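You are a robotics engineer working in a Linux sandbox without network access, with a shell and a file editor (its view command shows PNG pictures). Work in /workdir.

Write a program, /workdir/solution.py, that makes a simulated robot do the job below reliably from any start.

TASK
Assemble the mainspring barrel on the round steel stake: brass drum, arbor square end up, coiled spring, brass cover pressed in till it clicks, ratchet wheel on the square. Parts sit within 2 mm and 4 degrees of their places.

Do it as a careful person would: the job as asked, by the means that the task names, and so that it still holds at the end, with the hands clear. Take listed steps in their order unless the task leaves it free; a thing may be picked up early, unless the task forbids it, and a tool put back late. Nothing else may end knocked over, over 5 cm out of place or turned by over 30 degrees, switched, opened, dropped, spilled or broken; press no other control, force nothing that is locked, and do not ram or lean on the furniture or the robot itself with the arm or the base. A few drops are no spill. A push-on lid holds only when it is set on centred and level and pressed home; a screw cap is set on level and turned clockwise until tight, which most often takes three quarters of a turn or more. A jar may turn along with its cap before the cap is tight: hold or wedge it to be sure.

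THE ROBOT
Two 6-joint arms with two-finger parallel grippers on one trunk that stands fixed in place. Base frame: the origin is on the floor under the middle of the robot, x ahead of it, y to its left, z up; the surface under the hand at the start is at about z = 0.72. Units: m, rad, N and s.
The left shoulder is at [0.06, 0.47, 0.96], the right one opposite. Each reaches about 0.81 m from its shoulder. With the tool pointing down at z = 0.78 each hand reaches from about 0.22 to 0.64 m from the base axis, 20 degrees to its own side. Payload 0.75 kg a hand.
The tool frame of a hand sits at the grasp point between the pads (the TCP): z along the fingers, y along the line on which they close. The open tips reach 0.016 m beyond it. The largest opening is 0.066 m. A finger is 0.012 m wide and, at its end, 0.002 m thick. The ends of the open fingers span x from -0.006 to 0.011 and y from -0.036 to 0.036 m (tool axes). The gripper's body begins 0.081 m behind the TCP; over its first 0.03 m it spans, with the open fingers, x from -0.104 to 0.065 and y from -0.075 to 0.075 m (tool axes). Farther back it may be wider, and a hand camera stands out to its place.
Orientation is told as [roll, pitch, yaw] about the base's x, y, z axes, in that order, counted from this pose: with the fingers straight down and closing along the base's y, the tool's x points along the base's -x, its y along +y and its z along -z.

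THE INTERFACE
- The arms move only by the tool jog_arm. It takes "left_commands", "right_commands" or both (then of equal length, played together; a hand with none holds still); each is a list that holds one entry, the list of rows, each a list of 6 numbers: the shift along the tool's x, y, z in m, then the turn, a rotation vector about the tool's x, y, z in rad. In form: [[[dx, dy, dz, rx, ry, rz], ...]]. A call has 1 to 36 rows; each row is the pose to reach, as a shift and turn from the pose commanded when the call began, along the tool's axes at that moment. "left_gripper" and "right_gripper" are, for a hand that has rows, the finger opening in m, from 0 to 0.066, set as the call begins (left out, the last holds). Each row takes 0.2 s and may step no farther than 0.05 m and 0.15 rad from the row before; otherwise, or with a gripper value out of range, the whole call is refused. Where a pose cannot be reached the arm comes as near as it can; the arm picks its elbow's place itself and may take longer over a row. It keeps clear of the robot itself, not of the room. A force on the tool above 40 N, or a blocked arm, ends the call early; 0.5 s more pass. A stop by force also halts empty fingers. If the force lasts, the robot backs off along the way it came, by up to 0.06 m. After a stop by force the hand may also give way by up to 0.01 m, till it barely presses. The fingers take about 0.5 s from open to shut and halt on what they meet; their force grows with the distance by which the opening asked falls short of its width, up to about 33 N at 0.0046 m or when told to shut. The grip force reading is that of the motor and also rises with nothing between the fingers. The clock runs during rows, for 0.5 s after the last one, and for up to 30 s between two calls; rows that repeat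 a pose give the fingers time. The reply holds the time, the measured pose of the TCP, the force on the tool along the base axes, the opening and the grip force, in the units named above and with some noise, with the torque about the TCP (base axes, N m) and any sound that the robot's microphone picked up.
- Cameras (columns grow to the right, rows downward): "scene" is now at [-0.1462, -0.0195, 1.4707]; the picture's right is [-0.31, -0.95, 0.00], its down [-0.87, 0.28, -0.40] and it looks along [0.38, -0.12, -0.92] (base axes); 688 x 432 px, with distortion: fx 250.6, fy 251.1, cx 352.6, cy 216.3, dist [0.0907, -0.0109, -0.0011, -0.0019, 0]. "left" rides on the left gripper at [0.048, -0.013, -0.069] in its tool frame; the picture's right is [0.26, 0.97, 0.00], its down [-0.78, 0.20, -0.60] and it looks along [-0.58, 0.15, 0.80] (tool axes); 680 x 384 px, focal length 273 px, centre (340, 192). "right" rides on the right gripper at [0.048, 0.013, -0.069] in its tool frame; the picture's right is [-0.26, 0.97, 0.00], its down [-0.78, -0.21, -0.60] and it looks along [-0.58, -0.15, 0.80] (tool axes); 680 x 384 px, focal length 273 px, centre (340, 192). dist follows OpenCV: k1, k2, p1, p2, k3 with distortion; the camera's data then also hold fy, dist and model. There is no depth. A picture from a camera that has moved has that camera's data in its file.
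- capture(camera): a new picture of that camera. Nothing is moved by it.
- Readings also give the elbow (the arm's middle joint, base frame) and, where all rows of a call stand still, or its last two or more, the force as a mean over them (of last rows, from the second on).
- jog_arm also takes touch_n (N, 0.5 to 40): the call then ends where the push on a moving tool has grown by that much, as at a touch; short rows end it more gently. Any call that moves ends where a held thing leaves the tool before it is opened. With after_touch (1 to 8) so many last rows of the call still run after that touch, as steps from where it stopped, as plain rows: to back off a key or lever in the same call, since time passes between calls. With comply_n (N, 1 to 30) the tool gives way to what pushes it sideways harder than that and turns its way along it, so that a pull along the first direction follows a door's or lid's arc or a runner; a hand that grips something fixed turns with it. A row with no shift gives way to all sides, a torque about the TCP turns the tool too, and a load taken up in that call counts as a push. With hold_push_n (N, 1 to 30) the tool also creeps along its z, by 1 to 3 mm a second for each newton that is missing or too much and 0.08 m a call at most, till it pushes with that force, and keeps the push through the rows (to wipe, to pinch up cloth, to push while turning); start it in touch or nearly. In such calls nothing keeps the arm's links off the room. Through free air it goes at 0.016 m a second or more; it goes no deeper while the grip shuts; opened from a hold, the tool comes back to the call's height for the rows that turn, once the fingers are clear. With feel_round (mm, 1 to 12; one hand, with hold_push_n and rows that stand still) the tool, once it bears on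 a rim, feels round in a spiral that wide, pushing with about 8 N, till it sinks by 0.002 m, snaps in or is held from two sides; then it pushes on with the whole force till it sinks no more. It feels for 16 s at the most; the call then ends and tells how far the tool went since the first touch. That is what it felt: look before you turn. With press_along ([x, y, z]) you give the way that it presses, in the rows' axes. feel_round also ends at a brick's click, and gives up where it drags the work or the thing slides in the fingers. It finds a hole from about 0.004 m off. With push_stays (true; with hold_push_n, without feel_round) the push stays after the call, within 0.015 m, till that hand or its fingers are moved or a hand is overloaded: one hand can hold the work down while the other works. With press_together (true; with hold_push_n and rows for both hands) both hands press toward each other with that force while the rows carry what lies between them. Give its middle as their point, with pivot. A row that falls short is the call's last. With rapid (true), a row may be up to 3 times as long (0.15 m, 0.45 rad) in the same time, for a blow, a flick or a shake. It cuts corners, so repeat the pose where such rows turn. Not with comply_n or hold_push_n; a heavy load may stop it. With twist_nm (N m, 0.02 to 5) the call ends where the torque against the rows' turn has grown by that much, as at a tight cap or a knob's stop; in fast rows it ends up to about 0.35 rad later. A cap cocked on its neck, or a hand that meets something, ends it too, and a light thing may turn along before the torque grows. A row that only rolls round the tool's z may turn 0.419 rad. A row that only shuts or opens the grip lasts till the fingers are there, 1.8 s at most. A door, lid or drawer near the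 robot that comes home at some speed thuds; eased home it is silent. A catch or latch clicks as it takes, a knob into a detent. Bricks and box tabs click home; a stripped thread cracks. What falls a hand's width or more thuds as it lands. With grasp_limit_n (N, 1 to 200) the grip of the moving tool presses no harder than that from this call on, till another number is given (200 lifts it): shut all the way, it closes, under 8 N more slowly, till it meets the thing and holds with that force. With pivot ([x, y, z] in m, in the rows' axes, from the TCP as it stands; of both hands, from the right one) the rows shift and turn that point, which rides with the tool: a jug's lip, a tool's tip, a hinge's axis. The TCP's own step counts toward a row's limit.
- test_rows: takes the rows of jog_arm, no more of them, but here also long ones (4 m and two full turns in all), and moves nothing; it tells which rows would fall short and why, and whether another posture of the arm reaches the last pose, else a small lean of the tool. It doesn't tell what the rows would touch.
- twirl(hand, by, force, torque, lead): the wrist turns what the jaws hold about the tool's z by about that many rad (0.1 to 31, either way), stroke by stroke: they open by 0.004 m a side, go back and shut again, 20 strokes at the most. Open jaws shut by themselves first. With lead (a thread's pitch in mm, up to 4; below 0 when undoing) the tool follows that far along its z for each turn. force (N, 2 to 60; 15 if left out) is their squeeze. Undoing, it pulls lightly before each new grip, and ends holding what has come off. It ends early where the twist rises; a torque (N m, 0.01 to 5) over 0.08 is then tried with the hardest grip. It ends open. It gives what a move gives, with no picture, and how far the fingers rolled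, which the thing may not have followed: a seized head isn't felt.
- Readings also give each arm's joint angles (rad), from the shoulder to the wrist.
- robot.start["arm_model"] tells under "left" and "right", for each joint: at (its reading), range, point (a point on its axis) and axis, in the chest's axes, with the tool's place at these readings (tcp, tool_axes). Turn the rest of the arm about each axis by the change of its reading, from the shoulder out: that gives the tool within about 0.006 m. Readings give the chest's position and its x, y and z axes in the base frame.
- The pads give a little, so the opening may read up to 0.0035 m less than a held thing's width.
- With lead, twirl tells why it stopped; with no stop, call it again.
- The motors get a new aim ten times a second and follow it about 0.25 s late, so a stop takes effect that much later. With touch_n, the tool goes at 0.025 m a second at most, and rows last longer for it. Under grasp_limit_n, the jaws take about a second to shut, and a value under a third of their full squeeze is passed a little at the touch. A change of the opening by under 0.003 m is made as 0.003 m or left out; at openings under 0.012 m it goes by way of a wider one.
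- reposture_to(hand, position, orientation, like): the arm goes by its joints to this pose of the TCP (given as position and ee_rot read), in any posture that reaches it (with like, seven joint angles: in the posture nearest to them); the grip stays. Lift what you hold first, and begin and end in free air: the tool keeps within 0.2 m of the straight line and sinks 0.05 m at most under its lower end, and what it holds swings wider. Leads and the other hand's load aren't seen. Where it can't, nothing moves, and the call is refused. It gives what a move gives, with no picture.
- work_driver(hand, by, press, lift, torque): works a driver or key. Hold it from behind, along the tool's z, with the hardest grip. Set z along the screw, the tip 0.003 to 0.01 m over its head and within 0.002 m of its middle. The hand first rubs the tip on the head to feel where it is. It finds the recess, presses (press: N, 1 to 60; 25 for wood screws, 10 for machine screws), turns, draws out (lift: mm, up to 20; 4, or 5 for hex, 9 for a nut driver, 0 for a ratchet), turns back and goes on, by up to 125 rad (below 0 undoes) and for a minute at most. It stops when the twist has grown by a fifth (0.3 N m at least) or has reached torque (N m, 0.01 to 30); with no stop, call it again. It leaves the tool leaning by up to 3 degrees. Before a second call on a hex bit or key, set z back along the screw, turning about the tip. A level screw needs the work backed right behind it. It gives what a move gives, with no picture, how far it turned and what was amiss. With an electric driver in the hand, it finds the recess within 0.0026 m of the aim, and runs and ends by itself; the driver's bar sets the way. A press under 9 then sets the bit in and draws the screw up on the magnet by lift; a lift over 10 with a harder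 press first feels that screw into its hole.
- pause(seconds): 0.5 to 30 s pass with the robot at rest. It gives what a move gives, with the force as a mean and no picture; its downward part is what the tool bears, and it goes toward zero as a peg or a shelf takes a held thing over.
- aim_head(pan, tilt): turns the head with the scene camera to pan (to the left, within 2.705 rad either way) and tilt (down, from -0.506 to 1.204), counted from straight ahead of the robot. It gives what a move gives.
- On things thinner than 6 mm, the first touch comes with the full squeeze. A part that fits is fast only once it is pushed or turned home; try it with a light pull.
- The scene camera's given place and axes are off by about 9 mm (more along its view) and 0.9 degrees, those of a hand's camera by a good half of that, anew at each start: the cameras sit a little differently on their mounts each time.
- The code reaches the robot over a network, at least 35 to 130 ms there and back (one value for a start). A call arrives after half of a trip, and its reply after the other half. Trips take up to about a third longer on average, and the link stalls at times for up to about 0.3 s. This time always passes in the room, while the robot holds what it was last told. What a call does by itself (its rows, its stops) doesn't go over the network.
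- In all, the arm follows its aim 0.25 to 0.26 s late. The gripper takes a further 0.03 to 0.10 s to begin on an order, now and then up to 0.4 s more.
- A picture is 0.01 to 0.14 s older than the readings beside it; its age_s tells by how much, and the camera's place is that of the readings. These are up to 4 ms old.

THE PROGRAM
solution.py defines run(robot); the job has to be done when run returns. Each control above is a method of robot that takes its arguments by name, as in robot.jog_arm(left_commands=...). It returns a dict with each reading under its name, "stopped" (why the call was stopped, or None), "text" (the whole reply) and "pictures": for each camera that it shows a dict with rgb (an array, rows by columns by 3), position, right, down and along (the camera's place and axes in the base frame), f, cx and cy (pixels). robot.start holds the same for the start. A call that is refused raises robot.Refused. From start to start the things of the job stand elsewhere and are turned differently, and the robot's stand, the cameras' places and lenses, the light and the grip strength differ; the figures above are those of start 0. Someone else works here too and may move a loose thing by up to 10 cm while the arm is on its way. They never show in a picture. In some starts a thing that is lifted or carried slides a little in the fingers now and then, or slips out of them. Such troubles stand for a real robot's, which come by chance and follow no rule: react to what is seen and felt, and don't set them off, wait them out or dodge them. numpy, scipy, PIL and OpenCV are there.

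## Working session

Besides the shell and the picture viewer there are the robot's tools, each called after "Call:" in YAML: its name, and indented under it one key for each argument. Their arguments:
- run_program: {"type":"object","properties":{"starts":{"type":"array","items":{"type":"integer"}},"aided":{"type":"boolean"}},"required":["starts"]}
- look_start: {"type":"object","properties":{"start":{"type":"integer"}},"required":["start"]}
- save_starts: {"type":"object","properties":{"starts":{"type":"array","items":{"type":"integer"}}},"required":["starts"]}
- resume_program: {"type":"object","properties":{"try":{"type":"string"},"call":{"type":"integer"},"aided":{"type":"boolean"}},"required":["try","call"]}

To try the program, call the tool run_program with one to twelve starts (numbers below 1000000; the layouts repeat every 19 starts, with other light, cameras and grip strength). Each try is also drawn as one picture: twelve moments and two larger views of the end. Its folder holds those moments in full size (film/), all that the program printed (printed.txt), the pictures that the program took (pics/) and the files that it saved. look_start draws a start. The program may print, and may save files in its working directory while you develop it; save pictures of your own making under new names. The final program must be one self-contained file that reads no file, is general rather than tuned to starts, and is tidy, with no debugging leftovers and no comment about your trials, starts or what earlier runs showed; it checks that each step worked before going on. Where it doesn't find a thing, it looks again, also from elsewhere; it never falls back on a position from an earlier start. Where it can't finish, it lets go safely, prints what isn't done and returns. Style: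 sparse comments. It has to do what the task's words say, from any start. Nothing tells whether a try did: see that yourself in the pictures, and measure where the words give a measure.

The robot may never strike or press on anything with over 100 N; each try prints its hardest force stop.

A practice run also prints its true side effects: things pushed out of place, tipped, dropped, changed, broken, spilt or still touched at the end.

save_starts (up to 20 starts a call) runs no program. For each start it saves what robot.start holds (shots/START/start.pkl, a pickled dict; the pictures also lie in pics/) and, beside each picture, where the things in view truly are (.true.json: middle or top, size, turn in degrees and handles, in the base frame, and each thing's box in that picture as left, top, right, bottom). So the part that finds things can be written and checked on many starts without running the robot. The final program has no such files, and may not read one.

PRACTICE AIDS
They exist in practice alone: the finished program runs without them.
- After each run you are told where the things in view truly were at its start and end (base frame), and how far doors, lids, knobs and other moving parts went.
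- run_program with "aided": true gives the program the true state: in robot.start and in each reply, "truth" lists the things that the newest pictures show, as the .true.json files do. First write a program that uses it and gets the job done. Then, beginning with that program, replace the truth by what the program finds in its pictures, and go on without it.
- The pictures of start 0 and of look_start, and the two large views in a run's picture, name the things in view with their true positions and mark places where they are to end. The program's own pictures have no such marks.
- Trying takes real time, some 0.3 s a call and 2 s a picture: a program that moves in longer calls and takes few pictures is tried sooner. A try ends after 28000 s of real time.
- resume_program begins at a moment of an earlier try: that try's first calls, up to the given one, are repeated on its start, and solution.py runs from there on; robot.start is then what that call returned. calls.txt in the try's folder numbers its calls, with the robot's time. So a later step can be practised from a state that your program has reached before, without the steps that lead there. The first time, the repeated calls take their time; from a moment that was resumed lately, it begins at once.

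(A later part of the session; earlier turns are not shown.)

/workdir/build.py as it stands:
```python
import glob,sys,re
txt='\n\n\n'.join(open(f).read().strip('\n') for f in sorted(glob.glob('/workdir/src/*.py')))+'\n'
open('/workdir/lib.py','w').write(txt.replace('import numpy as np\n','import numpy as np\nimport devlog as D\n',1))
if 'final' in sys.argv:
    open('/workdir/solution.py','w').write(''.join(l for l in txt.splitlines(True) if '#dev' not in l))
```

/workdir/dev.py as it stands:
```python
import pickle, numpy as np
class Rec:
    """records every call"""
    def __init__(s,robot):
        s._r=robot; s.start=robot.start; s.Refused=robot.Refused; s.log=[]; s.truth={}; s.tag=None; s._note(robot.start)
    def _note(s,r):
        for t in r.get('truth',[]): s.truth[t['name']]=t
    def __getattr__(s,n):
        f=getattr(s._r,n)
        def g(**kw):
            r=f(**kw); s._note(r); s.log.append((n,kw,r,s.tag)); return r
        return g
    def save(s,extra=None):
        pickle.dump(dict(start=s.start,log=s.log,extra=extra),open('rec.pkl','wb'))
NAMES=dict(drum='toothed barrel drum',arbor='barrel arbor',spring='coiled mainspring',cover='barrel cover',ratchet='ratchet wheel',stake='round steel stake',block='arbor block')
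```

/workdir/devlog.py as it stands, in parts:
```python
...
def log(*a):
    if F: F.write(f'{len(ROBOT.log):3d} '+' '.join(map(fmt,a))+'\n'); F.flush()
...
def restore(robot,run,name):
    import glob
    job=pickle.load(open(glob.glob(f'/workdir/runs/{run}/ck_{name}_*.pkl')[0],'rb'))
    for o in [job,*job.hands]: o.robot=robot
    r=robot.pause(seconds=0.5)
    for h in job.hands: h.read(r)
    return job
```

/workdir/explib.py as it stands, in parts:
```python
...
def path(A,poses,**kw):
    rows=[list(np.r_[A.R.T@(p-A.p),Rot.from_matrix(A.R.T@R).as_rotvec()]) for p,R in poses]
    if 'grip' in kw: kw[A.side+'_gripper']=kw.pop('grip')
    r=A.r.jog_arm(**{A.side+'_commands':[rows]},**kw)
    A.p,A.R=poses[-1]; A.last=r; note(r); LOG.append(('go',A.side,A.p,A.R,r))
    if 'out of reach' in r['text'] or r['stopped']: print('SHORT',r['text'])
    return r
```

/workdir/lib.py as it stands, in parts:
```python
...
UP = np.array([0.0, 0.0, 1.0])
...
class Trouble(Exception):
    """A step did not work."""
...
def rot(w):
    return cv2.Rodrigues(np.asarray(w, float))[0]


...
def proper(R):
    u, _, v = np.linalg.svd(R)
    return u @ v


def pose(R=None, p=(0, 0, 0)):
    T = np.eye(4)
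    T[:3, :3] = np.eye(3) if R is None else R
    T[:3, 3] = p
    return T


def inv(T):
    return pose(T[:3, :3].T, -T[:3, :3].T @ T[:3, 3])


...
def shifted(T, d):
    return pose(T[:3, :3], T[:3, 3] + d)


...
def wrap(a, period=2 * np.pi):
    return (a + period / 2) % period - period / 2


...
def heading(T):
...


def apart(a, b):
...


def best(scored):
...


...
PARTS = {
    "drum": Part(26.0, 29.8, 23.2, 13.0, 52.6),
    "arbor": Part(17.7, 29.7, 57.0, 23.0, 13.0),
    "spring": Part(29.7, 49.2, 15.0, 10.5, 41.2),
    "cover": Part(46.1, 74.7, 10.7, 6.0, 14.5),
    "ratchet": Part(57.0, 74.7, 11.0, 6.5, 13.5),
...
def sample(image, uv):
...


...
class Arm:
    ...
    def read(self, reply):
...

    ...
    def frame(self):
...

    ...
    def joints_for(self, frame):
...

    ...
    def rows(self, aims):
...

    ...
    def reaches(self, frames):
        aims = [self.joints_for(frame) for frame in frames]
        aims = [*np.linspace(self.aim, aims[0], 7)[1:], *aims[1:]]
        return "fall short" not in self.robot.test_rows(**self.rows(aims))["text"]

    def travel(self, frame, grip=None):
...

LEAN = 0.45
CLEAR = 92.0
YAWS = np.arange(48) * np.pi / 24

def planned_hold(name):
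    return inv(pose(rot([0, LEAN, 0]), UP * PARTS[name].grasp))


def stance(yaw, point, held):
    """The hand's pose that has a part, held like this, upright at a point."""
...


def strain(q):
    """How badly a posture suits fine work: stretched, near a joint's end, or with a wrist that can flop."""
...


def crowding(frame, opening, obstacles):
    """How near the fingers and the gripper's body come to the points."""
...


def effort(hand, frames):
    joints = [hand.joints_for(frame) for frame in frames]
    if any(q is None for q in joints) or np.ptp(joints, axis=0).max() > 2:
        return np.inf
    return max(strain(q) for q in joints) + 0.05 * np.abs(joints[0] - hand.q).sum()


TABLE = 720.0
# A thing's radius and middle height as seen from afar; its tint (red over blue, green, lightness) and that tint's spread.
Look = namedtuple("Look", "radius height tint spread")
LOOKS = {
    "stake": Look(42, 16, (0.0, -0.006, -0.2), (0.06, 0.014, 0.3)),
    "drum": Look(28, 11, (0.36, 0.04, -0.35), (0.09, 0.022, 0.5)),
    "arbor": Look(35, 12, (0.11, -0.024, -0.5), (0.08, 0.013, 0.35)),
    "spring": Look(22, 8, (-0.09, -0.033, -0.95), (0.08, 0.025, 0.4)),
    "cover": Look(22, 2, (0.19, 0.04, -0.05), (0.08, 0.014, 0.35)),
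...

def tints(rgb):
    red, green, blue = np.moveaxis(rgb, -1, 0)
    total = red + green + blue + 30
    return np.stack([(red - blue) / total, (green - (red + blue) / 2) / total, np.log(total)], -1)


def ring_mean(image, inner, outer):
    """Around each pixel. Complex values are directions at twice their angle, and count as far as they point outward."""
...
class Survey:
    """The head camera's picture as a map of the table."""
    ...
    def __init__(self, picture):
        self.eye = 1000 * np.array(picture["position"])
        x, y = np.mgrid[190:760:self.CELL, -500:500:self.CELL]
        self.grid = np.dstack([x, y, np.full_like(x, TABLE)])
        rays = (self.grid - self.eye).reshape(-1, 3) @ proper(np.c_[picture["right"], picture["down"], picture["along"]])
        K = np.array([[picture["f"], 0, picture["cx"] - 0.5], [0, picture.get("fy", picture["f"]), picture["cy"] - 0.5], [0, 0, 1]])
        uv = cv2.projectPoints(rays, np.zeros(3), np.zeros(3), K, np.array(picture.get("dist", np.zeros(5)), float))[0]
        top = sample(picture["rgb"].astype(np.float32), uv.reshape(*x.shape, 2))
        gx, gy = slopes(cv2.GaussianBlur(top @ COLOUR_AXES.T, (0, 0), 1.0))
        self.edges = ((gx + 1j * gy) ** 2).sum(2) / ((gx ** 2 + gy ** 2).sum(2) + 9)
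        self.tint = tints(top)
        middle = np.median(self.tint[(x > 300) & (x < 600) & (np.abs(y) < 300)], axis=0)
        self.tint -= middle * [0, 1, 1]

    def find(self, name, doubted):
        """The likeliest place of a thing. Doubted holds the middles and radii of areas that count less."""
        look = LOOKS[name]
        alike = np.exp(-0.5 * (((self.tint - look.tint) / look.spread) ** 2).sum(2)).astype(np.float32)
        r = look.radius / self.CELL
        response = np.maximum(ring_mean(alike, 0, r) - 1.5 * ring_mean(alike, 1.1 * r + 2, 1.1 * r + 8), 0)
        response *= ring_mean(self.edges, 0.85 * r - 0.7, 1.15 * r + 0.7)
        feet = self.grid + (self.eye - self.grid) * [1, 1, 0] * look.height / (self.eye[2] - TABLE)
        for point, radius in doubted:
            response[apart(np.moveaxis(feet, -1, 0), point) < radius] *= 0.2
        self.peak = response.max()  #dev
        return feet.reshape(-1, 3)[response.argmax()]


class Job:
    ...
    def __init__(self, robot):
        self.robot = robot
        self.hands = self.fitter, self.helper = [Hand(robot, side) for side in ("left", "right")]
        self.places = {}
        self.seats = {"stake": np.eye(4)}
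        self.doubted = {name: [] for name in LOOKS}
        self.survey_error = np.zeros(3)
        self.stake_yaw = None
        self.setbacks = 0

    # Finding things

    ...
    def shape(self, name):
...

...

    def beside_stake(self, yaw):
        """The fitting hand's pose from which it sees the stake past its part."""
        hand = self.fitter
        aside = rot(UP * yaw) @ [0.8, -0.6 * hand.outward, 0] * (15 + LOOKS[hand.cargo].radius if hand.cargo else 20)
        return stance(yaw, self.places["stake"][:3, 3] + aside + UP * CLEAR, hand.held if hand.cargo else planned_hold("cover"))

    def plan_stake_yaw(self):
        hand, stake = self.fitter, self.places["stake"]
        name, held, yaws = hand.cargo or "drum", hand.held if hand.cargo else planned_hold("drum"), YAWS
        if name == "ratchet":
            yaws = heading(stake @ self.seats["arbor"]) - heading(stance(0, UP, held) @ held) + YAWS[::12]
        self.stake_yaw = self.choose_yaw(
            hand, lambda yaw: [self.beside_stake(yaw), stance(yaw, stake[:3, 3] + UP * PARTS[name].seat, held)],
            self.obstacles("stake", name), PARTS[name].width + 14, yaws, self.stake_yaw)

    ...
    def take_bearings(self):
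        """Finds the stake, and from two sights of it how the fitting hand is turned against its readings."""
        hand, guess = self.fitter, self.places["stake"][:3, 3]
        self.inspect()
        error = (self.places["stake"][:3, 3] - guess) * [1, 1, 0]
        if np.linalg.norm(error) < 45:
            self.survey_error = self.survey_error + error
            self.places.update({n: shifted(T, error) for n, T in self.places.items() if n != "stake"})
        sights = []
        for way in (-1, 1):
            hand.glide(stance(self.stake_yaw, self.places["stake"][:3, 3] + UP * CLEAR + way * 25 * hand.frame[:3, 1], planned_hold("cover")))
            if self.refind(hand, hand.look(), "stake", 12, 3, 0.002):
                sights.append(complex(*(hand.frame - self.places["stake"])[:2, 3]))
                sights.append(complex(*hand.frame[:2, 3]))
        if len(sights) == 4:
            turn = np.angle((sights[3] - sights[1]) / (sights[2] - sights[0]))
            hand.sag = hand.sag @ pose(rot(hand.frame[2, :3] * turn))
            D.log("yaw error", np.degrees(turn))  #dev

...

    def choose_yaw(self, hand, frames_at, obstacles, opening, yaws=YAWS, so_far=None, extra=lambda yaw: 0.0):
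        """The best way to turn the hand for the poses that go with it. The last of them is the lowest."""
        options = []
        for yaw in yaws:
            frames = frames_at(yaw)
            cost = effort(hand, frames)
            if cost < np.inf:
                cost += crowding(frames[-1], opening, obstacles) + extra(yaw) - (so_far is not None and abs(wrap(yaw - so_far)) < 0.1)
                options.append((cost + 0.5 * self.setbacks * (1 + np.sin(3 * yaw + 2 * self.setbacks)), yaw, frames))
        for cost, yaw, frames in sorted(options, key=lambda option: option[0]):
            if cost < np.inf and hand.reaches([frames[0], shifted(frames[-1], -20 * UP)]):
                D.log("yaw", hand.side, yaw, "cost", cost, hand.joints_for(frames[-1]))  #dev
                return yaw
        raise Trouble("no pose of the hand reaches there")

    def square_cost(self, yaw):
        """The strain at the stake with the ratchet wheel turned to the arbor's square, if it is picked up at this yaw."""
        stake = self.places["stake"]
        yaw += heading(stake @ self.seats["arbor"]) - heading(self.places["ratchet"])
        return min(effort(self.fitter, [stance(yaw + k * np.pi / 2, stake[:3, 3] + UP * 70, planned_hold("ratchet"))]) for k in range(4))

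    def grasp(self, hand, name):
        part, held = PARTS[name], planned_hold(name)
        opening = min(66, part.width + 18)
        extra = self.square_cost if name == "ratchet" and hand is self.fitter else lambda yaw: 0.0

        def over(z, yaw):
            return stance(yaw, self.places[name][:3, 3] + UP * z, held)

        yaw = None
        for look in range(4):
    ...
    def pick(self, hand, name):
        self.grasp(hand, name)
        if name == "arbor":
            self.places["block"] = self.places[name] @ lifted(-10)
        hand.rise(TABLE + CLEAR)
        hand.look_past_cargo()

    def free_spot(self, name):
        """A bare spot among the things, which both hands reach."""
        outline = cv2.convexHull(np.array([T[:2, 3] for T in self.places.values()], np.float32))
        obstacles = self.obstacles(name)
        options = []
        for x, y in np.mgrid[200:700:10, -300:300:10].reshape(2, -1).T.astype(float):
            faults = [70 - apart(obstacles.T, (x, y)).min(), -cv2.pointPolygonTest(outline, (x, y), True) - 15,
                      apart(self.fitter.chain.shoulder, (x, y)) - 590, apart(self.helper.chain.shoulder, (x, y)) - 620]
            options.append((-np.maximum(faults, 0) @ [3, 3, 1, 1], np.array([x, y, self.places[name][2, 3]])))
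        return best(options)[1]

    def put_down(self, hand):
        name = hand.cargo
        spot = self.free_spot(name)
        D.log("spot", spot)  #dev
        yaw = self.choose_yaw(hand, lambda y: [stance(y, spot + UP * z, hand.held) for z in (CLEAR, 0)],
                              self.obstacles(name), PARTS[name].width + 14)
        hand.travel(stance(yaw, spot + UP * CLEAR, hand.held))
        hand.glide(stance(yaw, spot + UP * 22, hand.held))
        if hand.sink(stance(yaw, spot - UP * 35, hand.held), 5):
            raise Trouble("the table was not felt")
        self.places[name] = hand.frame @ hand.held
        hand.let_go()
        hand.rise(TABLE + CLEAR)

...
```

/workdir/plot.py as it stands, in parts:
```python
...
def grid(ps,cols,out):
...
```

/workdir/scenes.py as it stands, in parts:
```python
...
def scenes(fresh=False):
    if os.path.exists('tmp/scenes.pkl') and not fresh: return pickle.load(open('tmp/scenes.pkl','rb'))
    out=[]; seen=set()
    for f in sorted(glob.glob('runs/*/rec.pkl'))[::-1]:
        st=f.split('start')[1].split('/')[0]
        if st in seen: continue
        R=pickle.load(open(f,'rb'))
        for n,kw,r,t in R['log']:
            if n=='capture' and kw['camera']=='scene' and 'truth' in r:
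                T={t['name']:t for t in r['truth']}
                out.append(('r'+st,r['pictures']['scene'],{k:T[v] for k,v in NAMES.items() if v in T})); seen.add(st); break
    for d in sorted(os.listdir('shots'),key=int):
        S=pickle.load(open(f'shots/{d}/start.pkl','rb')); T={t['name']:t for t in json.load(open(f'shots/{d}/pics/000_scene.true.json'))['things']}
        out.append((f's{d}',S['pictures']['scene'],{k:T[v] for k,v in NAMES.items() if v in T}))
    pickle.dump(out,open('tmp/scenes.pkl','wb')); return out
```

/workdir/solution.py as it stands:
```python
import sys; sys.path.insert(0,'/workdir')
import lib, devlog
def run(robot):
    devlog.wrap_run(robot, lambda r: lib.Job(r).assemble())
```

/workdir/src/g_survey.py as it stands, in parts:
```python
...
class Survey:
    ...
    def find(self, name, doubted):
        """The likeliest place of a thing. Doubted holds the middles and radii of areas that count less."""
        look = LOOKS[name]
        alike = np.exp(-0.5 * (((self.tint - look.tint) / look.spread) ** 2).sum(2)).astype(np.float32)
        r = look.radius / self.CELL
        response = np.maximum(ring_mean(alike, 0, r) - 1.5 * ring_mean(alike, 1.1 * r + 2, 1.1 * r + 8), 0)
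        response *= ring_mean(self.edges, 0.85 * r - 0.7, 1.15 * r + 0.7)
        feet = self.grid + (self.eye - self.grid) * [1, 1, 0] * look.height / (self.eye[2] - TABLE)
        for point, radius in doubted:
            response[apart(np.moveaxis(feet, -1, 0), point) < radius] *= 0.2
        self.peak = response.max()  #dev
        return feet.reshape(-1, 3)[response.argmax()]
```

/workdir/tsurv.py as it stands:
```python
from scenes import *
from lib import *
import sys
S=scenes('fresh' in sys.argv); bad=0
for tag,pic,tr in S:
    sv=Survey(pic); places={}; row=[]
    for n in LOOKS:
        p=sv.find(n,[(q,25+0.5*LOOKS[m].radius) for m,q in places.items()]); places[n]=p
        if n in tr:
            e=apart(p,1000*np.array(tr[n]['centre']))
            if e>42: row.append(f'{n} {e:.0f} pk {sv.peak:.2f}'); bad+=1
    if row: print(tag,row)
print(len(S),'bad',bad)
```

```bash
cd /workdir && cat > tmp/t1.py <<'EOF'
import sys; sys.path.insert(0,'/workdir')
from scenes import *
from lib import *
S=scenes(); ims=[]
for tag,pic,tr in S:
    if tag in('r5','s103','s106','s112'):
        sv=Survey(pic)
        rays=(sv.grid-sv.eye).reshape(-1,3)@proper(np.c_[pic['right'],pic['down'],pic['along']])
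        K=np.array([[pic['f'],0,pic['cx']-.5],[0,pic.get('fy',pic['f']),pic['cy']-.5],[0,0,1]])
        uv=cv2.projectPoints(rays,np.zeros(3),np.zeros(3),K,np.array(pic.get('dist',np.zeros(5)),float))[0]
        top=sample(pic['rgb'],uv.reshape(*sv.grid.shape[:2],2)).copy()
        places={}
        for n in LOOKS:
            p=sv.find(n,[(q,25+0.5*LOOKS[m].radius) for m,q in places.items()]); places[n]=p
        top=np.ascontiguousarray(top[::-1,::-1,::-1])
        for n,p in places.items(): cv2.putText(top,n[:3],(int((500-p[1])/2),int((760-p[0])/2)),0,.4,(255,0,255))
        ims.append(top)
cv2.imwrite('tmp/s.png',np.vstack([np.hstack(ims[:2]),np.hstack(ims[2:])]))
EOF
python3 tmp/t1.py
```

```text
(no output)
```

View /workdir/tmp/s.png

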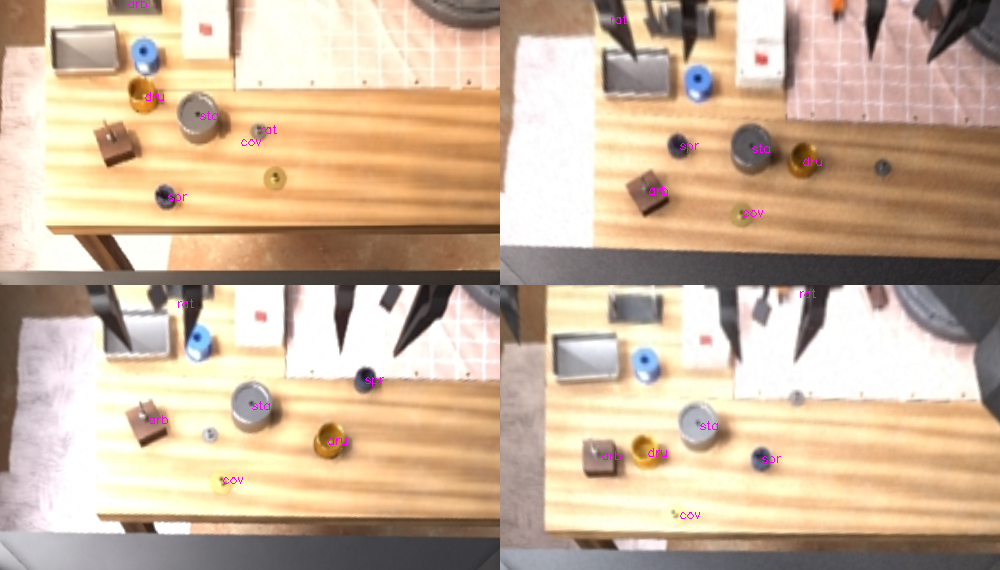

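```bash
cd /workdir && cat > tmp/t2.py <<'EOF'
import sys; sys.path.insert(0,'/workdir')
from scenes import *
from lib import *
np.set_printoptions(precision=3,suppress=True,linewidth=200)
S=scenes(); rows={n:[] for n in LOOKS}; mids=[]; tags=[]
for tag,pic,tr in S:
    sv=Survey(pic)
    rays=(sv.grid-sv.eye).reshape(-1,3)@proper(np.c_[pic['right'],pic['down'],pic['along']])
    K=np.array([[pic['f'],0,pic['cx']-.5],[0,pic.get('fy',pic['f']),pic['cy']-.5],[0,0,1]])
    uv=cv2.projectPoints(rays,np.zeros(3),np.zeros(3),K,np.array(pic.get('dist',np.zeros(5)),float))[0]
    top=sample(pic['rgb'].astype(np.float32),uv.reshape(*sv.grid.shape[:2],2))
    t=tints(top); x,y=sv.grid[...,0],sv.grid[...,1]
    mid=np.median(t[(x>300)&(x<600)&(np.abs(y)<300)],axis=0)
    if len(tr)<7: continue
    mids.append(mid); tags.append(tag)
    for n,l in LOOKS.items():
        c=1000*np.array(tr[n]['centre'])
        p=sv.find(n,[]) 
        far=apart(np.moveaxis(sv.grid,-1,0),c)>45
        p=sv.find(n,[(c+[1e4,0,0],1e4-45),(c-[1e4,0,0],1e4-45),(c+[0,1e4,0],1e4-45),(c-[0,1e4,0],1e4-45)]*3)
        feet=sv.grid+(sv.eye-sv.grid)*[1,1,0]*l.height/(sv.eye[2]-TABLE)
        m=apart(np.moveaxis(feet,-1,0),p)<0.75*l.radius
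        rows[n].append(np.median(t[m],0))
mids=np.array(mids); print(len(mids),'mid',mids.mean(0),mids.std(0),mids[tags.index('r5')])
for n in rows:
    A=np.array(rows[n]); print(n,'mean',A.mean(0),'sd',A.std(0),'r5',A[tags.index('r5')],'sd-mid',(A-mids).std(0),'mean-mid',(A-mids).mean(0),'sd-stake',(A-np.array(rows['stake'])).std(0), (A-np.array(rows['stake'])).mean(0))
    X=np.c_[np.ones(len(mids)),mids-mids.mean(0)]
    co=np.linalg.lstsq(X,A,rcond=None)[0]; print('    resid',(A-X@co).std(0),co[1:].T.ravel())
EOF
python3 tmp/t2.py
```

```text
Traceback (most recent call last):
  File "/workdir/tmp/t2.py", line 24, in <module>
    mids=np.array(mids); print(len(mids),'mid',mids.mean(0),mids.std(0),mids[tags.index('r5')])
                                                                             ~~~~~~~~~~^^^^^^
ValueError: 'r5' is not in list
```

```bash
cd /workdir && sed -i 's/if len(tr)<7: continue/if any(n not in tr for n in LOOKS): continue/' tmp/t2.py && python3 tmp/t2.py
```

```text
Traceback (most recent call last):
  File "/workdir/tmp/t2.py", line 24, in <module>
    mids=np.array(mids); print(len(mids),'mid',mids.mean(0),mids.std(0),mids[tags.index('r5')])
                                                                             ~~~~~~~~~~^^^^^^
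ValueError: 'r5' is not in list
```

```bash
cd /workdir && python3 - <<'EOF'
from scenes import *
S=scenes()
print([(t,[n for n in NAMES if n not in tr]) for t,p,tr in S if len(tr)<7])
EOF
```

```text
[('r5', ['stake']), ('r16', ['stake']), ('r10', ['stake']), ('r1', ['stake']), ('r9', ['stake']), ('r0', ['stake']), ('r7', ['drum', 'arbor', 'spring', 'cover', 'ratchet', 'stake', 'block']), ('r6', ['stake']), ('r4', ['stake']), ('r28', ['stake']), ('r24', ['stake']), ('r22', ['stake']), ('r2', ['stake']), ('r17', ['stake']), ('r15', ['stake']), ('r11', ['stake'])]
```

```bash
cd /workdir && sed -i "s/T={t\['name'\]:t for t in r\['truth'\]}/T={t['name']:t for t in R['start'].get('truth',[])+r['truth']}/" scenes.py && python3 tsurv.py fresh | tail -n 6 && python3 tmp/t2.py
```

```text
r5 ['arbor 271 pk 0.14', 'cover 90 pk 0.10']
s103 ['ratchet 627 pk 0.33']
s106 ['arbor 43 pk 0.10', 'ratchet 295 pk 0.22']
s112 ['ratchet 192 pk 0.08']
55 bad 6
55 mid [ 0.15  -0.003  6.244] [0.034 0.006 0.16 ] [0.183 0.008 6.419]
stake mean [-0.005 -0.009  5.951] sd [0.027 0.004 0.177] r5 [ 0.063 -0.006  6.094] sd-mid [0.021 0.005 0.118] mean-mid [-0.155 -0.007 -0.293] sd-stake [0. 0. 0.] [0. 0. 0.]
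    resid [0.012 0.003 0.11 ] [ 0.848 -0.146  0.088  0.022  0.689 -0.012 -1.304 -1.892  0.721]
drum mean [0.36  0.033 5.769] sd [0.039 0.01  0.175] r5 [0.397 0.019 5.974] sd-mid [0.028 0.009 0.148] mean-mid [ 0.21   0.036 -0.475] sd-stake [0.028 0.009 0.11 ] [ 0.365  0.042 -0.182]
    resid [0.028 0.006 0.138] [ 0.835 -0.166  0.012 -0.223  0.624 -0.031 -0.104 -2.148  0.706]
arbor mean [ 0.121 -0.028  5.794] sd [0.041 0.006 0.19 ] r5 [ 0.198 -0.03   5.947] sd-mid [0.025 0.005 0.094] mean-mid [-0.029 -0.025 -0.45 ] sd-stake [0.02  0.004 0.131] [ 0.126 -0.018 -0.157]
    resid [0.017 0.004 0.09 ] [ 1.329  0.224  0.137 -0.097  0.582 -0.019 -1.    -0.403  0.916]
spring mean [-0.087 -0.036  5.356] sd [0.041 0.006 0.182] r5 [ 0.006 -0.037  5.623] sd-mid [0.038 0.008 0.168] mean-mid [-0.236 -0.033 -0.888] sd-stake [0.027 0.004 0.165] [-0.082 -0.026 -0.595]
    resid [0.025 0.005 0.15 ] [ 1.166  0.983  0.173  0.035  0.673 -0.023  0.172 -6.301  0.747]
cover mean [0.19  0.036 6.111] sd [0.034 0.007 0.195] r5 [0.248 0.031 6.199] sd-mid [0.022 0.005 0.172] mean-mid [ 0.04   0.038 -0.133] sd-stake [0.02  0.005 0.118] [0.195 0.045 0.16 ]
    resid [0.019 0.004 0.156] [ 0.844 -0.615  0.051 -0.082  0.818 -0.022 -1.776 -0.69   0.467]
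ratchet mean [ 0.02  -0.008  6.056] sd [0.029 0.005 0.218] r5 [ 0.105 -0.007  6.019] sd-mid [0.023 0.004 0.198] mean-mid [-0.13  -0.005 -0.188] sd-stake [0.009 0.004 0.123] [0.025 0.001 0.105]
    resid [0.013 0.003 0.178] [ 0.948  0.445  0.102  0.     0.773 -0.007 -2.618 -2.988  0.407]
```

```bash
cd /workdir && python3 - <<'EOF'
s=open('src/g_survey.py').read()
old=s[s.index('# A thing\'s radius'):s.index('def tints')]
new='''# A thing's radius and middle height; its tint against the table's (red over blue, green, lightness) and that tint's spread.
Look = namedtuple("Look", "radius height tint spread")
LOOKS = {
    "stake": Look(42, 16, (-0.155, -0.007, -0.3), (0.06, 0.014, 0.35)),
    "drum": Look(28, 11, (0.21, 0.036, -0.45), (0.09, 0.022, 0.5)),
    "arbor": Look(35, 12, (-0.03, -0.025, -0.45), (0.07, 0.013, 0.3)),
    "spring": Look(22, 8, (-0.235, -0.033, -0.9), (0.08, 0.025, 0.4)),
    "cover": Look(22, 2, (0.04, 0.038, -0.13), (0.07, 0.014, 0.4)),
    "ratchet": Look(16, 3, (-0.13, -0.005, -0.2), (0.06, 0.014, 0.4)),
}


'''
s=s.replace(old,new)
s=s.replace('''        middle = np.median(self.tint[(x > 300) & (x < 600) & (np.abs(y) < 300)], axis=0)
        self.tint -= middle * [0, 1, 1]
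''','''        self.tint -= np.median(self.tint[(x > 300) & (x < 600) & (np.abs(y) < 300)], axis=0)
        self.handy = np.clip((720 - np.maximum(x + 60, np.hypot(x - 60, np.abs(y) - 470))) / 60, 0.05, 1)
''')
s=s.replace("response *= ring_mean(self.edges,","response *= self.handy * ring_mean(self.edges,")
s=s.replace("        self.peak = response.max()  #dev\n","        self.peak, self.response, self.feet = response.max(), response, feet  #dev\n")
open('src/g_survey.py','w').write(s)
EOF
python3 build.py; cat > tsurv.py <<'EOF'
from scenes import *
from lib import *
import sys
S=scenes('fresh' in sys.argv); bad=0; M={n:[] for n in LOOKS}; E=[]
for tag,pic,tr in S:
    sv=Survey(pic); places={}; row=[]
    for n in LOOKS:
        p=sv.find(n,[(q,25+0.5*LOOKS[m].radius) for m,q in places.items()]); places[n]=p
        if n in tr:
            c=1000*np.array(tr[n]['centre']); e=apart(p,c); near=apart(np.moveaxis(sv.feet,-1,0),c)<50
            M[n].append((round(float(sv.response[near].max()/max(sv.response[~near].max(),1e-4)),1),tag)); E.append(e)
for n in M: print(n,sorted(M[n])[:7])
print(np.percentile(E,[50,90,99,100]))
EOF
python3 tsurv.py
```

```text
stake [(2.1, 's106'), (2.4, 's112'), (2.5, 'r0'), (2.6, 'r28'), (2.7, 's0'), (2.9, 's103'), (3.0, 's7')]
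drum [(1.6, 'r28'), (3.0, 's7'), (3.5, 'r5'), (4.1, 's103'), (4.2, 's108'), (4.3, 's0'), (4.8, 'r2')]
arbor [(1.6, 'r2'), (1.6, 's106'), (1.9, 's2'), (2.3, 'r0'), (2.4, 'r28'), (2.4, 's103'), (2.5, 'r5')]
spring [(3.8, 's112'), (4.9, 's0'), (5.1, 's11'), (5.2, 's10'), (5.9, 's100'), (6.4, 's102'), (6.8, 'r28')]
cover [(1.9, 's106'), (2.1, 's112'), (3.4, 'r5'), (3.6, 'r28'), (5.5, 's0'), (6.2, 'r0'), (7.0, 's114')]
ratchet [(-0.0, 's112'), (0.4, 's106'), (2.6, 's0'), (2.9, 'r28'), (4.0, 'r5'), (4.0, 's7'), (4.4, 's108')]
[ 12.64  26.52  39.99 310.29]
```

```bash
cd /workdir && for v in "0.15 1.5" "0.3 1.5" "0.1 1.0" "0.3 1.0"; do set -- $v; python3 - $1 $2 <<'EOF'
import sys,re
s=open('src/g_survey.py').read()
old=s[s.index("        response = np.maximum(") if "        response = np.maximum(" in s else s.index("        inside, around"):s.index("        response *= self.handy")]
s=s.replace(old,f'''        inside, around = ring_mean(alike, 0, r), ring_mean(alike, 1.1 * r + 2, 1.1 * r + 8)
        response = np.maximum(inside - {sys.argv[2]} * around, {sys.argv[1]} * inside)
''')
open('src/g_survey.py','w').write(s)
EOF
python3 build.py; echo $v; python3 tsurv.py | cut -c1-90; done
```

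```text
0.15 1.5
stake [(2.1, 's106'), (2.4, 's112'), (2.5, 'r0'), (2.6, 'r28'), (2.7, 's0'), (2.9, 's103')
drum [(1.6, 'r28'), (3.0, 's7'), (3.5, 'r5'), (4.1, 's103'), (4.2, 's108'), (4.3, 's0'), (
arbor [(1.6, 'r2'), (1.6, 's106'), (1.9, 's2'), (2.3, 'r0'), (2.4, 'r28'), (2.4, 's103'), 
spring [(3.8, 's112'), (4.9, 's0'), (5.1, 's11'), (5.2, 's10'), (5.9, 's100'), (6.4, 's102
cover [(1.9, 's106'), (2.1, 's112'), (3.4, 'r5'), (3.6, 'r28'), (5.5, 's0'), (6.2, 'r0'), 
ratchet [(0.2, 's112'), (0.4, 's106'), (2.6, 's0'), (2.9, 'r28'), (4.0, 'r5'), (4.0, 's7')
[ 12.64  26.52  39.99 310.29]
0.3 1.5
stake [(2.1, 's106'), (2.4, 's112'), (2.5, 'r0'), (2.6, 'r28'), (2.7, 's0'), (2.9, 's103')
drum [(1.6, 'r28'), (3.0, 's7'), (3.5, 'r5'), (4.1, 's103'), (4.2, 's108'), (4.3, 's0'), (
arbor [(1.6, 'r2'), (1.6, 's106'), (1.9, 's2'), (2.3, 'r0'), (2.4, 'r28'), (2.4, 's103'), 
spring [(3.8, 's112'), (4.9, 's0'), (5.1, 's11'), (5.2, 's10'), (5.9, 's100'), (6.4, 's102
cover [(1.9, 's106'), (2.1, 's112'), (3.4, 'r5'), (3.6, 'r28'), (5.5, 's0'), (6.2, 'r0'), 
ratchet [(0.4, 's106'), (0.4, 's112'), (2.4, 's103'), (2.6, 's0'), (2.9, 'r28'), (4.0, 'r5
[ 12.64  26.52  39.99 310.29]
0.1 1.0
stake [(2.0, 'r0'), (2.1, 'r28'), (2.1, 's0'), (2.1, 's106'), (2.3, 's112'), (2.5, 'r17'),
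drum [(1.6, 'r28'), (2.9, 's7'), (3.4, 'r5'), (3.8, 's0'), (3.9, 's103'), (4.2, 's108'), (
arbor [(1.5, 'r2'), (1.5, 's2'), (1.6, 's106'), (2.0, 'r0'), (2.3, 'r5'), (2.3, 's103'), (
spring [(3.3, 's112'), (4.6, 's0'), (4.9, 's10'), (5.0, 's11'), (5.6, 's100'), (6.2, 'r28'
cover [(2.1, 's106'), (2.1, 's112'), (3.4, 'r5'), (3.9, 'r28'), (4.5, 's0'), (5.7, 'r0'), 
ratchet [(0.2, 's112'), (0.6, 's106'), (2.4, 's0'), (2.4, 's103'), (2.7, 's7'), (2.8, 'r28
[ 12.79  26.45  39.99 310.29]
0.3 1.0
stake [(2.0, 'r0'), (2.1, 'r28'), (2.1, 's0'), (2.1, 's106'), (2.3, 's112'), (2.5, 'r17'),
drum [(1.6, 'r28'), (2.9, 's7'), (3.4, 'r5'), (3.8, 's0'), (3.9, 's103'), (4.2, 's108'), (
arbor [(1.5, 'r2'), (1.5, 's2'), (1.6, 's106'), (2.0, 'r0'), (2.3, 'r5'), (2.3, 's103'), (
spring [(3.3, 's112'), (4.6, 's0'), (4.9, 's10'), (5.0, 's11'), (5.6, 's100'), (6.2, 'r28'
cover [(2.1, 's106'), (2.1, 's112'), (3.4, 'r5'), (3.9, 'r28'), (4.5, 's0'), (5.7, 'r0'), 
ratchet [(0.4, 's112'), (0.6, 's106'), (2.4, 's0'), (2.4, 's103'), (2.7, 's7'), (2.8, 'r28
[ 12.79  26.45  39.99 310.29]
```

```bash
cd /workdir && python3 - <<'EOF'
s=open('src/g_survey.py').read()
s=s.replace("inside - 1.0 * around","inside - 1.5 * around")
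open('src/g_survey.py','w').write(s)

s=open('src/f_plan.py').read()
s=s.replace("LEAN = 0.45\n","")
s=s.replace('''def planned_hold(name):
    return inv(pose(rot([0, LEAN, 0]), UP * PARTS[name].grasp))
''','''def planned_hold(hand, name, *places):
    """How to hold a part for work at these places: leaning, so that the camera is over it, and more so far out."""
    far = max(apart(hand.chain.shoulder, T[:3, 3]) for T in places)
    return inv(pose(rot([0, np.interp(far, (610, 690), (0.45, 0.62)), 0]), UP * PARTS[name].grasp))
''')
old=s[s.index('def effort('):]
s=s.replace(old,'''def effort(hand, frames, obstacles, opening):
    """The cost of work at these poses. The last of them is the lowest."""
    joints = [hand.joints_for(frame) for frame in frames]
    if any(q is None for q in joints) or np.ptp(joints, axis=0).max() > 2:
        return np.inf
    return max(strain(q) for q in joints) + 0.05 * np.abs(joints[0] - hand.q).sum() + crowding(frames[-1], opening, obstacles)
''')
open('src/f_plan.py','w').write(s)

s=open('src/d_arm.py').read()
s=s.replace('''        aims = [self.joints_for(frame) for frame in frames]
        aims = [*np''','''        aims = [self.joints_for(frame) for frame in frames]
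        if any(q is None for q in aims):
            return False
        aims = [*np''')
open('src/d_arm.py','w').write(s)

s=open('src/h_job.py').read()
s=s.replace('''        hand = self.fitter
        aside = rot(UP * yaw) @ [0.8, -0.6 * hand.outward, 0] * (15 + LOOKS[hand.cargo].radius if hand.cargo else 20)
        return stance(yaw, self.places["stake"][:3, 3] + aside + UP * CLEAR, hand.held if hand.cargo else planned_hold("cover"))
''','''        hand = self.fitter
        aside = rot(UP * yaw) @ [0.8, -0.6 * hand.outward, 0] * (15 + LOOKS[hand.cargo].radius if hand.cargo else 20)
        return stance(yaw, self.places["stake"][:3, 3] + aside + UP * CLEAR, self.hold_at_stake())
''')
s=s.replace('''    def beside_stake(self, yaw):''','''    def hold_at_stake(self):
        return self.fitter.held if self.fitter.cargo else planned_hold(self.fitter, "cover", self.places["stake"])

    def beside_stake(self, yaw):''')
s=s.replace('''name, held, yaws = hand.cargo or "drum", hand.held if hand.cargo else planned_hold("drum"), YAWS''','''name, held, yaws = hand.cargo or "drum", self.hold_at_stake(), YAWS''')
s=s.replace('''hand.frame[:3, 1], planned_hold("cover")))''','''hand.frame[:3, 1], self.hold_at_stake()))''')
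old=s[s.index('    def choose_yaw('):s.index('        def over(z, yaw):')]
new='''    def choose_yaw(self, hand, frames_at, obstacles, opening, yaws=YAWS, so_far=None, extra=lambda yaw: 0.0):
        """The best way to turn the hand for the poses that go with it."""
        options = []
        for yaw in yaws:
            cost = effort(hand, frames_at(yaw), obstacles, opening)
            if cost < np.inf:
                cost += extra(yaw) - (so_far is not None and abs(wrap(yaw - so_far)) < 0.1)
                options.append((cost + 0.5 * self.setbacks * (1 + np.sin(3 * yaw + 2 * self.setbacks)), yaw))
        for cost, yaw in sorted(options):
            high, low = frames_at(yaw)
            if cost < np.inf and hand.reaches([high, shifted(low, -15 * UP)]):
                D.log("yaw", hand.side, yaw, "cost", cost, hand.joints_for(low))  #dev
                return yaw
        raise Trouble("no pose of the hand reaches there")

    def square_cost(self, yaw, held):
        """The effort at the stake with the ratchet wheel turned to the arbor's square, if it is picked up at this yaw."""
        stake = self.places["stake"]
        yaw += heading(stake @ self.seats["arbor"]) - heading(self.places["ratchet"])
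        return min(effort(self.fitter, [stance(yaw + turn, stake[:3, 3] + UP * 70, held)], np.empty((0, 3)), 0) for turn in YAWS[::12])

    def grasp(self, hand, name):
        part = PARTS[name]
        held = planned_hold(hand, name, self.places[name], self.places["stake" if hand is self.fitter else name])
        opening = min(66, part.width + 18)

        def extra(yaw):
            return self.square_cost(yaw, held) if name == "ratchet" and hand is self.fitter else 0.0

'''
s=s.replace(old,new)
old=s[s.index('    def free_spot('):s.index('    def put_down(')]
new='''    def free_spot(self, name):
        """A bare spot among the places where things have stood, which suits both hands."""
        outline = cv2.convexHull(np.array(self.footprints, np.float32))
        obstacles, options = self.obstacles(name), []
        for x, y in np.mgrid[200:700:20, -300:300:20].reshape(2, -1).T.astype(float):
            spot = np.array([x, y, self.places[name][2, 3]])
            faults = [60 - apart(obstacles.T, spot).min(), -cv2.pointPolygonTest(outline, (x, y), True) - 10,
                      apart(self.fitter.chain.shoulder, spot) - 600, apart(self.helper.chain.shoulder, spot) - 620]
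            options.append((np.maximum(faults, 0) @ [0.3, 0.3, 0.05, 0.05], spot))

        def ease(spot):
            holds = planned_hold(self.fitter, name, pose(p=spot), self.places["stake"]), self.helper.held
            return -sum(min(effort(hand, [stance(yaw, spot, held)], obstacles, 66) for yaw in YAWS[::2])
                        for hand, held in zip((self.fitter, self.helper), holds))

        return best((ease(spot) - fault, spot) for fault, spot in sorted(options, key=lambda option: option[0])[:30])[1]

'''
s=s.replace(old,new)
s=s.replace('''        self.setbacks = 0

    # Finding''','''        self.footprints = []
        self.setbacks = 0

    # Finding''')
s=s.replace('''        self.grasp(hand, name)
        if name''','''        self.grasp(hand, name)
        self.footprints += [T[:2, 3] for n, T in self.places.items() if n in (name, "stake") or name == "drum"]
        if name''')
open('src/h_job.py','w').write(s)
EOF
python3 build.py && python3 -c "import lib" && grep -n "LEAN\|planned_hold" lib.py | cut -c1-140
```

```text
807:def planned_hold(hand, name, *places):
963:        return self.fitter.held if self.fitter.cargo else planned_hold(self.fitter, "cover", self.places["stake"])
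1055:        held = planned_hold(hand, name, self.places[name], self.places["stake" if hand is self.fitter else name])
1099:            holds = planned_hold(self.fitter, name, pose(p=spot), self.places["stake"]), self.helper.held
```

Call:
run_program:
  starts: [1,5,10,7,2,3]
  aided: true

```text
start 1: the program ran to its end; ended at 422 s after 305 calls; force stops 0; side effects: none; picture: runs/017_start1/film.png
truly, at the start (base frame, m): toothed barrel drum middle [0.397, 0.131, 0.731], turned 168.0 degrees; barrel arbor middle [0.456, 0.241, 0.758], turned -87.0 degrees; coiled mainspring middle [0.334, -0.146, 0.727], turned -38.0 degrees; ratchet wheel middle [0.33, -0.043, 0.726], turned -90.0 degrees; barrel cover middle [0.494, -0.094, 0.725], turned 62.0 degrees; arbor block middle [0.456, 0.241, 0.731], turned -87.0 degrees; steel parts tray middle [0.56, 0.225, 0.729], turned 92.0 degrees; solder reel middle [0.545, 0.105, 0.732], turned 90.0 degrees; round steel stake middle [0.42, 0.0, 0.735], turned -90.0 degrees; socket switch middle [0.578, -0.016, 0.751], turned to -12.0 degrees (shut -12.0, open 12.0); soldering iron rest middle [0.67, 0.13, 0.736], turned 90.0 degrees
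truly, at the end (base frame, m): toothed barrel drum middle [0.42, -0.002, 0.757], turned 72.0 degrees; barrel arbor middle [0.42, -0.002, 0.766], turned -130.0 degrees; ratchet wheel middle [0.42, -0.003, 0.783], turned -40.0 degrees; barrel cover middle [0.42, -0.002, 0.772], turned -31.0 degrees; tub lid middle [0.538, -0.725, 0.756], turned 90.0 degrees; black screw tub middle [0.538, -0.725, 0.739], turned 90.0 degrees; arbor block middle [0.454, 0.242, 0.731], turned -87.0 degrees; steel parts tray middle [0.56, 0.225, 0.729], turned 92.0 degrees
truly, parts that move: socket switch turns from -12 (shut) to 12 (open) degrees: -12 at the start, -12 to -12 on the way, -12 at the end; meter dial turns from 0 (shut) to -100 (open) degrees: -0 at the start, -0 to -0 on the way, -0 at the end
trouble: the drum was not found

start 5: the program ran to its end; ended at 368 s after 258 calls; force stops 0; side effects: wb ratchet is still touched; picture: runs/017_start5/film.png
truly, at the start (base frame, m): toothed barrel drum middle [0.572, 0.211, 0.731], turned -91.0 degrees; barrel arbor middle [0.474, 0.266, 0.758], turned -71.0 degrees; coiled mainspring middle [0.371, 0.166, 0.727], turned 38.0 degrees; ratchet wheel middle [0.505, -0.018, 0.726], turned -178.0 degrees; barrel cover middle [0.412, -0.05, 0.725], turned -31.0 degrees; arbor block middle [0.474, 0.266, 0.731], turned -71.0 degrees; round steel stake middle [0.52, 0.1, 0.735], turned -90.0 degrees; solder reel middle [0.645, 0.205, 0.732], turned 90.0 degrees
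truly, at the end (base frame, m): toothed barrel drum middle [0.522, 0.099, 0.757], turned 49.0 degrees; barrel arbor middle [0.522, 0.099, 0.766], turned -98.0 degrees; ratchet wheel middle [0.504, -0.018, 0.817], turned -174.0 degrees; barrel cover middle [0.522, 0.099, 0.772], turned -6.0 degrees; round steel stake middle [0.522, 0.099, 0.735], turned -91.0 degrees; arbor block middle [0.474, 0.263, 0.731], turned -71.0 degrees; orange lighter middle [0.823, -0.064, 0.725], turned -174.0 degrees; tub lid middle [0.638, -0.625, 0.756], turned 90.0 degrees; black screw tub middle [0.638, -0.625, 0.739], turned 90.0 degrees; soldering iron rest middle [0.77, 0.23, 0.736], turned 90.0 degrees; steel parts tray middle [0.66, 0.325, 0.729], turned 92.0 degrees; movement cover middle [0.806, -0.257, 0.722], turned 19.0 degrees
truly, parts that move: socket switch turns from -12 (shut) to 12 (open) degrees: -12 at the start, -12 to -12 on the way, -12 at the end; lighter button slides from 0 (shut) to 4 (open) mm: -0 at the start, -0 to -0 on the way, -0 at the end; red power button slides from 0 (shut) to 3 (open) mm: -0 at the start, -0 to -0 on the way, -0 at the end
trouble: the stake was not found
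trouble: the stake was not found
trouble: the stake was not found
trouble: the stake was not found
trouble: the left arm stopped short: stopped in row 1 (left hand): the held thing left the tool; the commanded pose is now the measured one
trouble: no pose of the hand reaches there
trouble: no pose of the hand reaches there
trouble: no pose of the hand reaches there
trouble: no pose of the hand reaches there
EXC Trouble('no pose of the hand reaches there')

start 10: the program ran to its end; ended at 799 s after 465 calls; force stops 0; side effects: none; picture: runs/017_start10/film.png
truly, at the start (base frame, m): toothed barrel drum middle [0.499, 0.107, 0.731], turned 75.0 degrees; barrel arbor middle [0.412, 0.192, 0.758], turned -80.0 degrees; coiled mainspring middle [0.48, -0.199, 0.727], turned 126.0 degrees; ratchet wheel middle [0.452, -0.096, 0.726], turned -6.0 degrees; barrel cover middle [0.573, -0.094, 0.725], turned 116.0 degrees; arbor block middle [0.412, 0.192, 0.731], turned -80.0 degrees; round steel stake middle [0.52, 0.0, 0.735], turned -90.0 degrees
truly, at the end (base frame, m): toothed barrel drum middle [0.521, -0.002, 0.757], turned 118.0 degrees; barrel arbor middle [0.521, -0.002, 0.766], turned 32.0 degrees; ratchet wheel middle [0.521, -0.002, 0.783], turned 32.0 degrees; barrel cover middle [0.521, -0.002, 0.772], turned 93.0 degrees; tub lid middle [0.638, -0.725, 0.756], turned 90.0 degrees; black screw tub middle [0.638, -0.725, 0.739], turned 90.0 degrees; arbor block middle [0.413, 0.192, 0.731], turned -80.0 degrees
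truly, parts that move: socket switch turns from -12 (shut) to 12 (open) degrees: -12 at the start, -12 to -12 on the way, -12 at the end; lighter button slides from 0 (shut) to 4 (open) mm: -0 at the start, -0 to -0 on the way, -0 at the end; red power button slides from 0 (shut) to 3 (open) mm: -0 at the start, -0 to -0 on the way, -0 at the end; meter dial turns from 0 (shut) to -100 (open) degrees: -0 at the start, -0 to -0 on the way, -0 at the end
trouble: the arbor did not go in
trouble: the arbor did not go in
trouble: the spring did not go in
trouble: the spring did not go in

start 7: the program ran to its end; ended at 326 s after 229 calls; force stops 0; side effects: none; picture: runs/017_start7/film.png
truly, at the start (base frame, m): toothed barrel drum middle [0.319, 0.261, 0.731], turned -142.0 degrees; barrel arbor middle [0.256, 0.385, 0.758], turned -90.0 degrees; coiled mainspring middle [0.29, -0.115, 0.727], turned -94.0 degrees; ratchet wheel middle [0.265, -0.03, 0.726], turned -122.0 degrees; barrel cover middle [0.279, 0.064, 0.725], turned 12.0 degrees; steel parts tray middle [0.51, 0.375, 0.729], turned 92.0 degrees; arbor block middle [0.256, 0.385, 0.731], turned -90.0 degrees; solder reel middle [0.495, 0.255, 0.732], turned 90.0 degrees; round steel stake middle [0.37, 0.15, 0.735], turned -90.0 degrees; soldering iron rest middle [0.62, 0.28, 0.736], turned 90.0 degrees; socket switch middle [0.528, 0.134, 0.751], turned to -12.0 degrees (shut -12.0, open 12.0)
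truly, at the end (base frame, m): 
truly, parts that move: socket switch turns from -12 (shut) to 12 (open) degrees: -12 at the start, -12 to -12 on the way, -12 at the end; lighter button slides from 0 (shut) to 4 (open) mm: -0 at the start, -0 to -0 on the way, -0 at the end
trouble: the ratchet was not found
trouble: the ratchet was not found
trouble: the ratchet was not found
trouble: the ratchet was not found
EXC Lost('the ratchet was not found')

start 2: the program ran to its end; ended at 365 s after 272 calls; force stops 0; side effects: none; picture: runs/017_start2/film.png
truly, at the start (base frame, m): toothed barrel drum middle [0.417, 0.325, 0.731], turned 115.0 degrees; barrel arbor middle [0.598, 0.337, 0.758], turned -66.0 degrees; coiled mainspring middle [0.432, -0.082, 0.727], turned 81.0 degrees; ratchet wheel middle [0.451, 0.053, 0.726], turned 59.0 degrees; barrel cover middle [0.526, -0.146, 0.725], turned 64.0 degrees; arbor block middle [0.598, 0.337, 0.731], turned -66.0 degrees; tub lid middle [0.688, -0.625, 0.756], turned 90.0 degrees; black screw tub middle [0.688, -0.625, 0.739], turned 90.0 degrees; steel parts tray middle [0.71, 0.325, 0.729], turned 92.0 degrees; solder reel middle [0.695, 0.205, 0.732], turned 90.0 degrees; round steel stake middle [0.57, 0.1, 0.735], turned -90.0 degrees
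truly, at the end (base frame, m): toothed barrel drum middle [0.57, 0.099, 0.757], turned 52.0 degrees; barrel arbor middle [0.57, 0.099, 0.766], turned -87.0 degrees; ratchet wheel middle [0.571, 0.099, 0.783], turned 93.0 degrees; barrel cover middle [0.57, 0.099, 0.772], turned 82.0 degrees; arbor block middle [0.597, 0.336, 0.731], turned -66.0 degrees; tub lid middle [0.688, -0.625, 0.756], turned 90.0 degrees; black screw tub middle [0.688, -0.625, 0.739], turned 90.0 degrees
truly, parts that move: socket switch turns from -12 (shut) to 12 (open) degrees: -12 at the start, -12 to -12 on the way, -12 at the end
trouble: the left arm stopped short: stopped in row 6 (left hand): the held thing left the tool; the commanded pose is now the measured one

start 3: the program ran to its end; ended at 462 s after 313 calls; force stops 0; side effects: none; picture: runs/017_start3/film.png
truly, at the start (base frame, m): toothed barrel drum middle [0.292, 0.165, 0.731], turned 74.0 degrees; barrel arbor middle [0.341, 0.284, 0.758], turned -65.0 degrees; coiled mainspring middle [0.337, -0.02, 0.727], turned 67.0 degrees; ratchet wheel middle [0.455, -0.07, 0.726], turned 89.0 degrees; barrel cover middle [0.461, -0.194, 0.725], turned 161.0 degrees; round steel stake middle [0.42, 0.1, 0.735], turned -90.0 degrees; arbor block middle [0.341, 0.284, 0.731], turned -65.0 degrees; solder reel middle [0.545, 0.205, 0.732], turned 90.0 degrees; socket switch middle [0.578, 0.084, 0.751], turned to -12.0 degrees (shut -12.0, open 12.0); steel parts tray middle [0.56, 0.325, 0.729], turned 92.0 degrees; lighter button middle [0.687, -0.062, 0.725], slid to -0.0 (shut 0.0, open 0.004); movement cover middle [0.706, -0.257, 0.722], turned 19.0 degrees; soldering iron rest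 middle [0.67, 0.23, 0.736], turned 90.0 degrees; orange lighter middle [0.723, -0.064, 0.725], turned -174.0 degrees; large plain gear middle [0.739, -0.202, 0.721], turned 90.0 degrees
truly, at the end (base frame, m): toothed barrel drum middle [0.42, 0.1, 0.757], turned 29.0 degrees; barrel arbor middle [0.42, 0.1, 0.766], turned -81.0 degrees; ratchet wheel middle [0.42, 0.1, 0.783], turned -171.0 degrees; barrel cover middle [0.42, 0.1, 0.772], turned 1.0 degrees; tub lid middle [0.538, -0.625, 0.756], turned 90.0 degrees; black screw tub middle [0.538, -0.625, 0.739], turned 90.0 degrees; arbor block middle [0.339, 0.286, 0.731], turned -65.0 degrees; steel parts tray middle [0.56, 0.325, 0.729], turned 92.0 degrees; solder reel middle [0.545, 0.205, 0.732], turned 90.0 degrees
truly, parts that move: socket switch turns from -12 (shut) to 12 (open) degrees: -12 at the start, -12 to -12 on the way, -12 at the end; lighter button slides from 0 (shut) to 4 (open) mm: -0 at the start, -0 to -0 on the way, -0 at the end; red power button slides from 0 (shut) to 3 (open) mm: -0 at the start, -0 to -0 on the way, -0 at the end
trouble: the drum was not found
trouble: the ratchet was not gripped
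```

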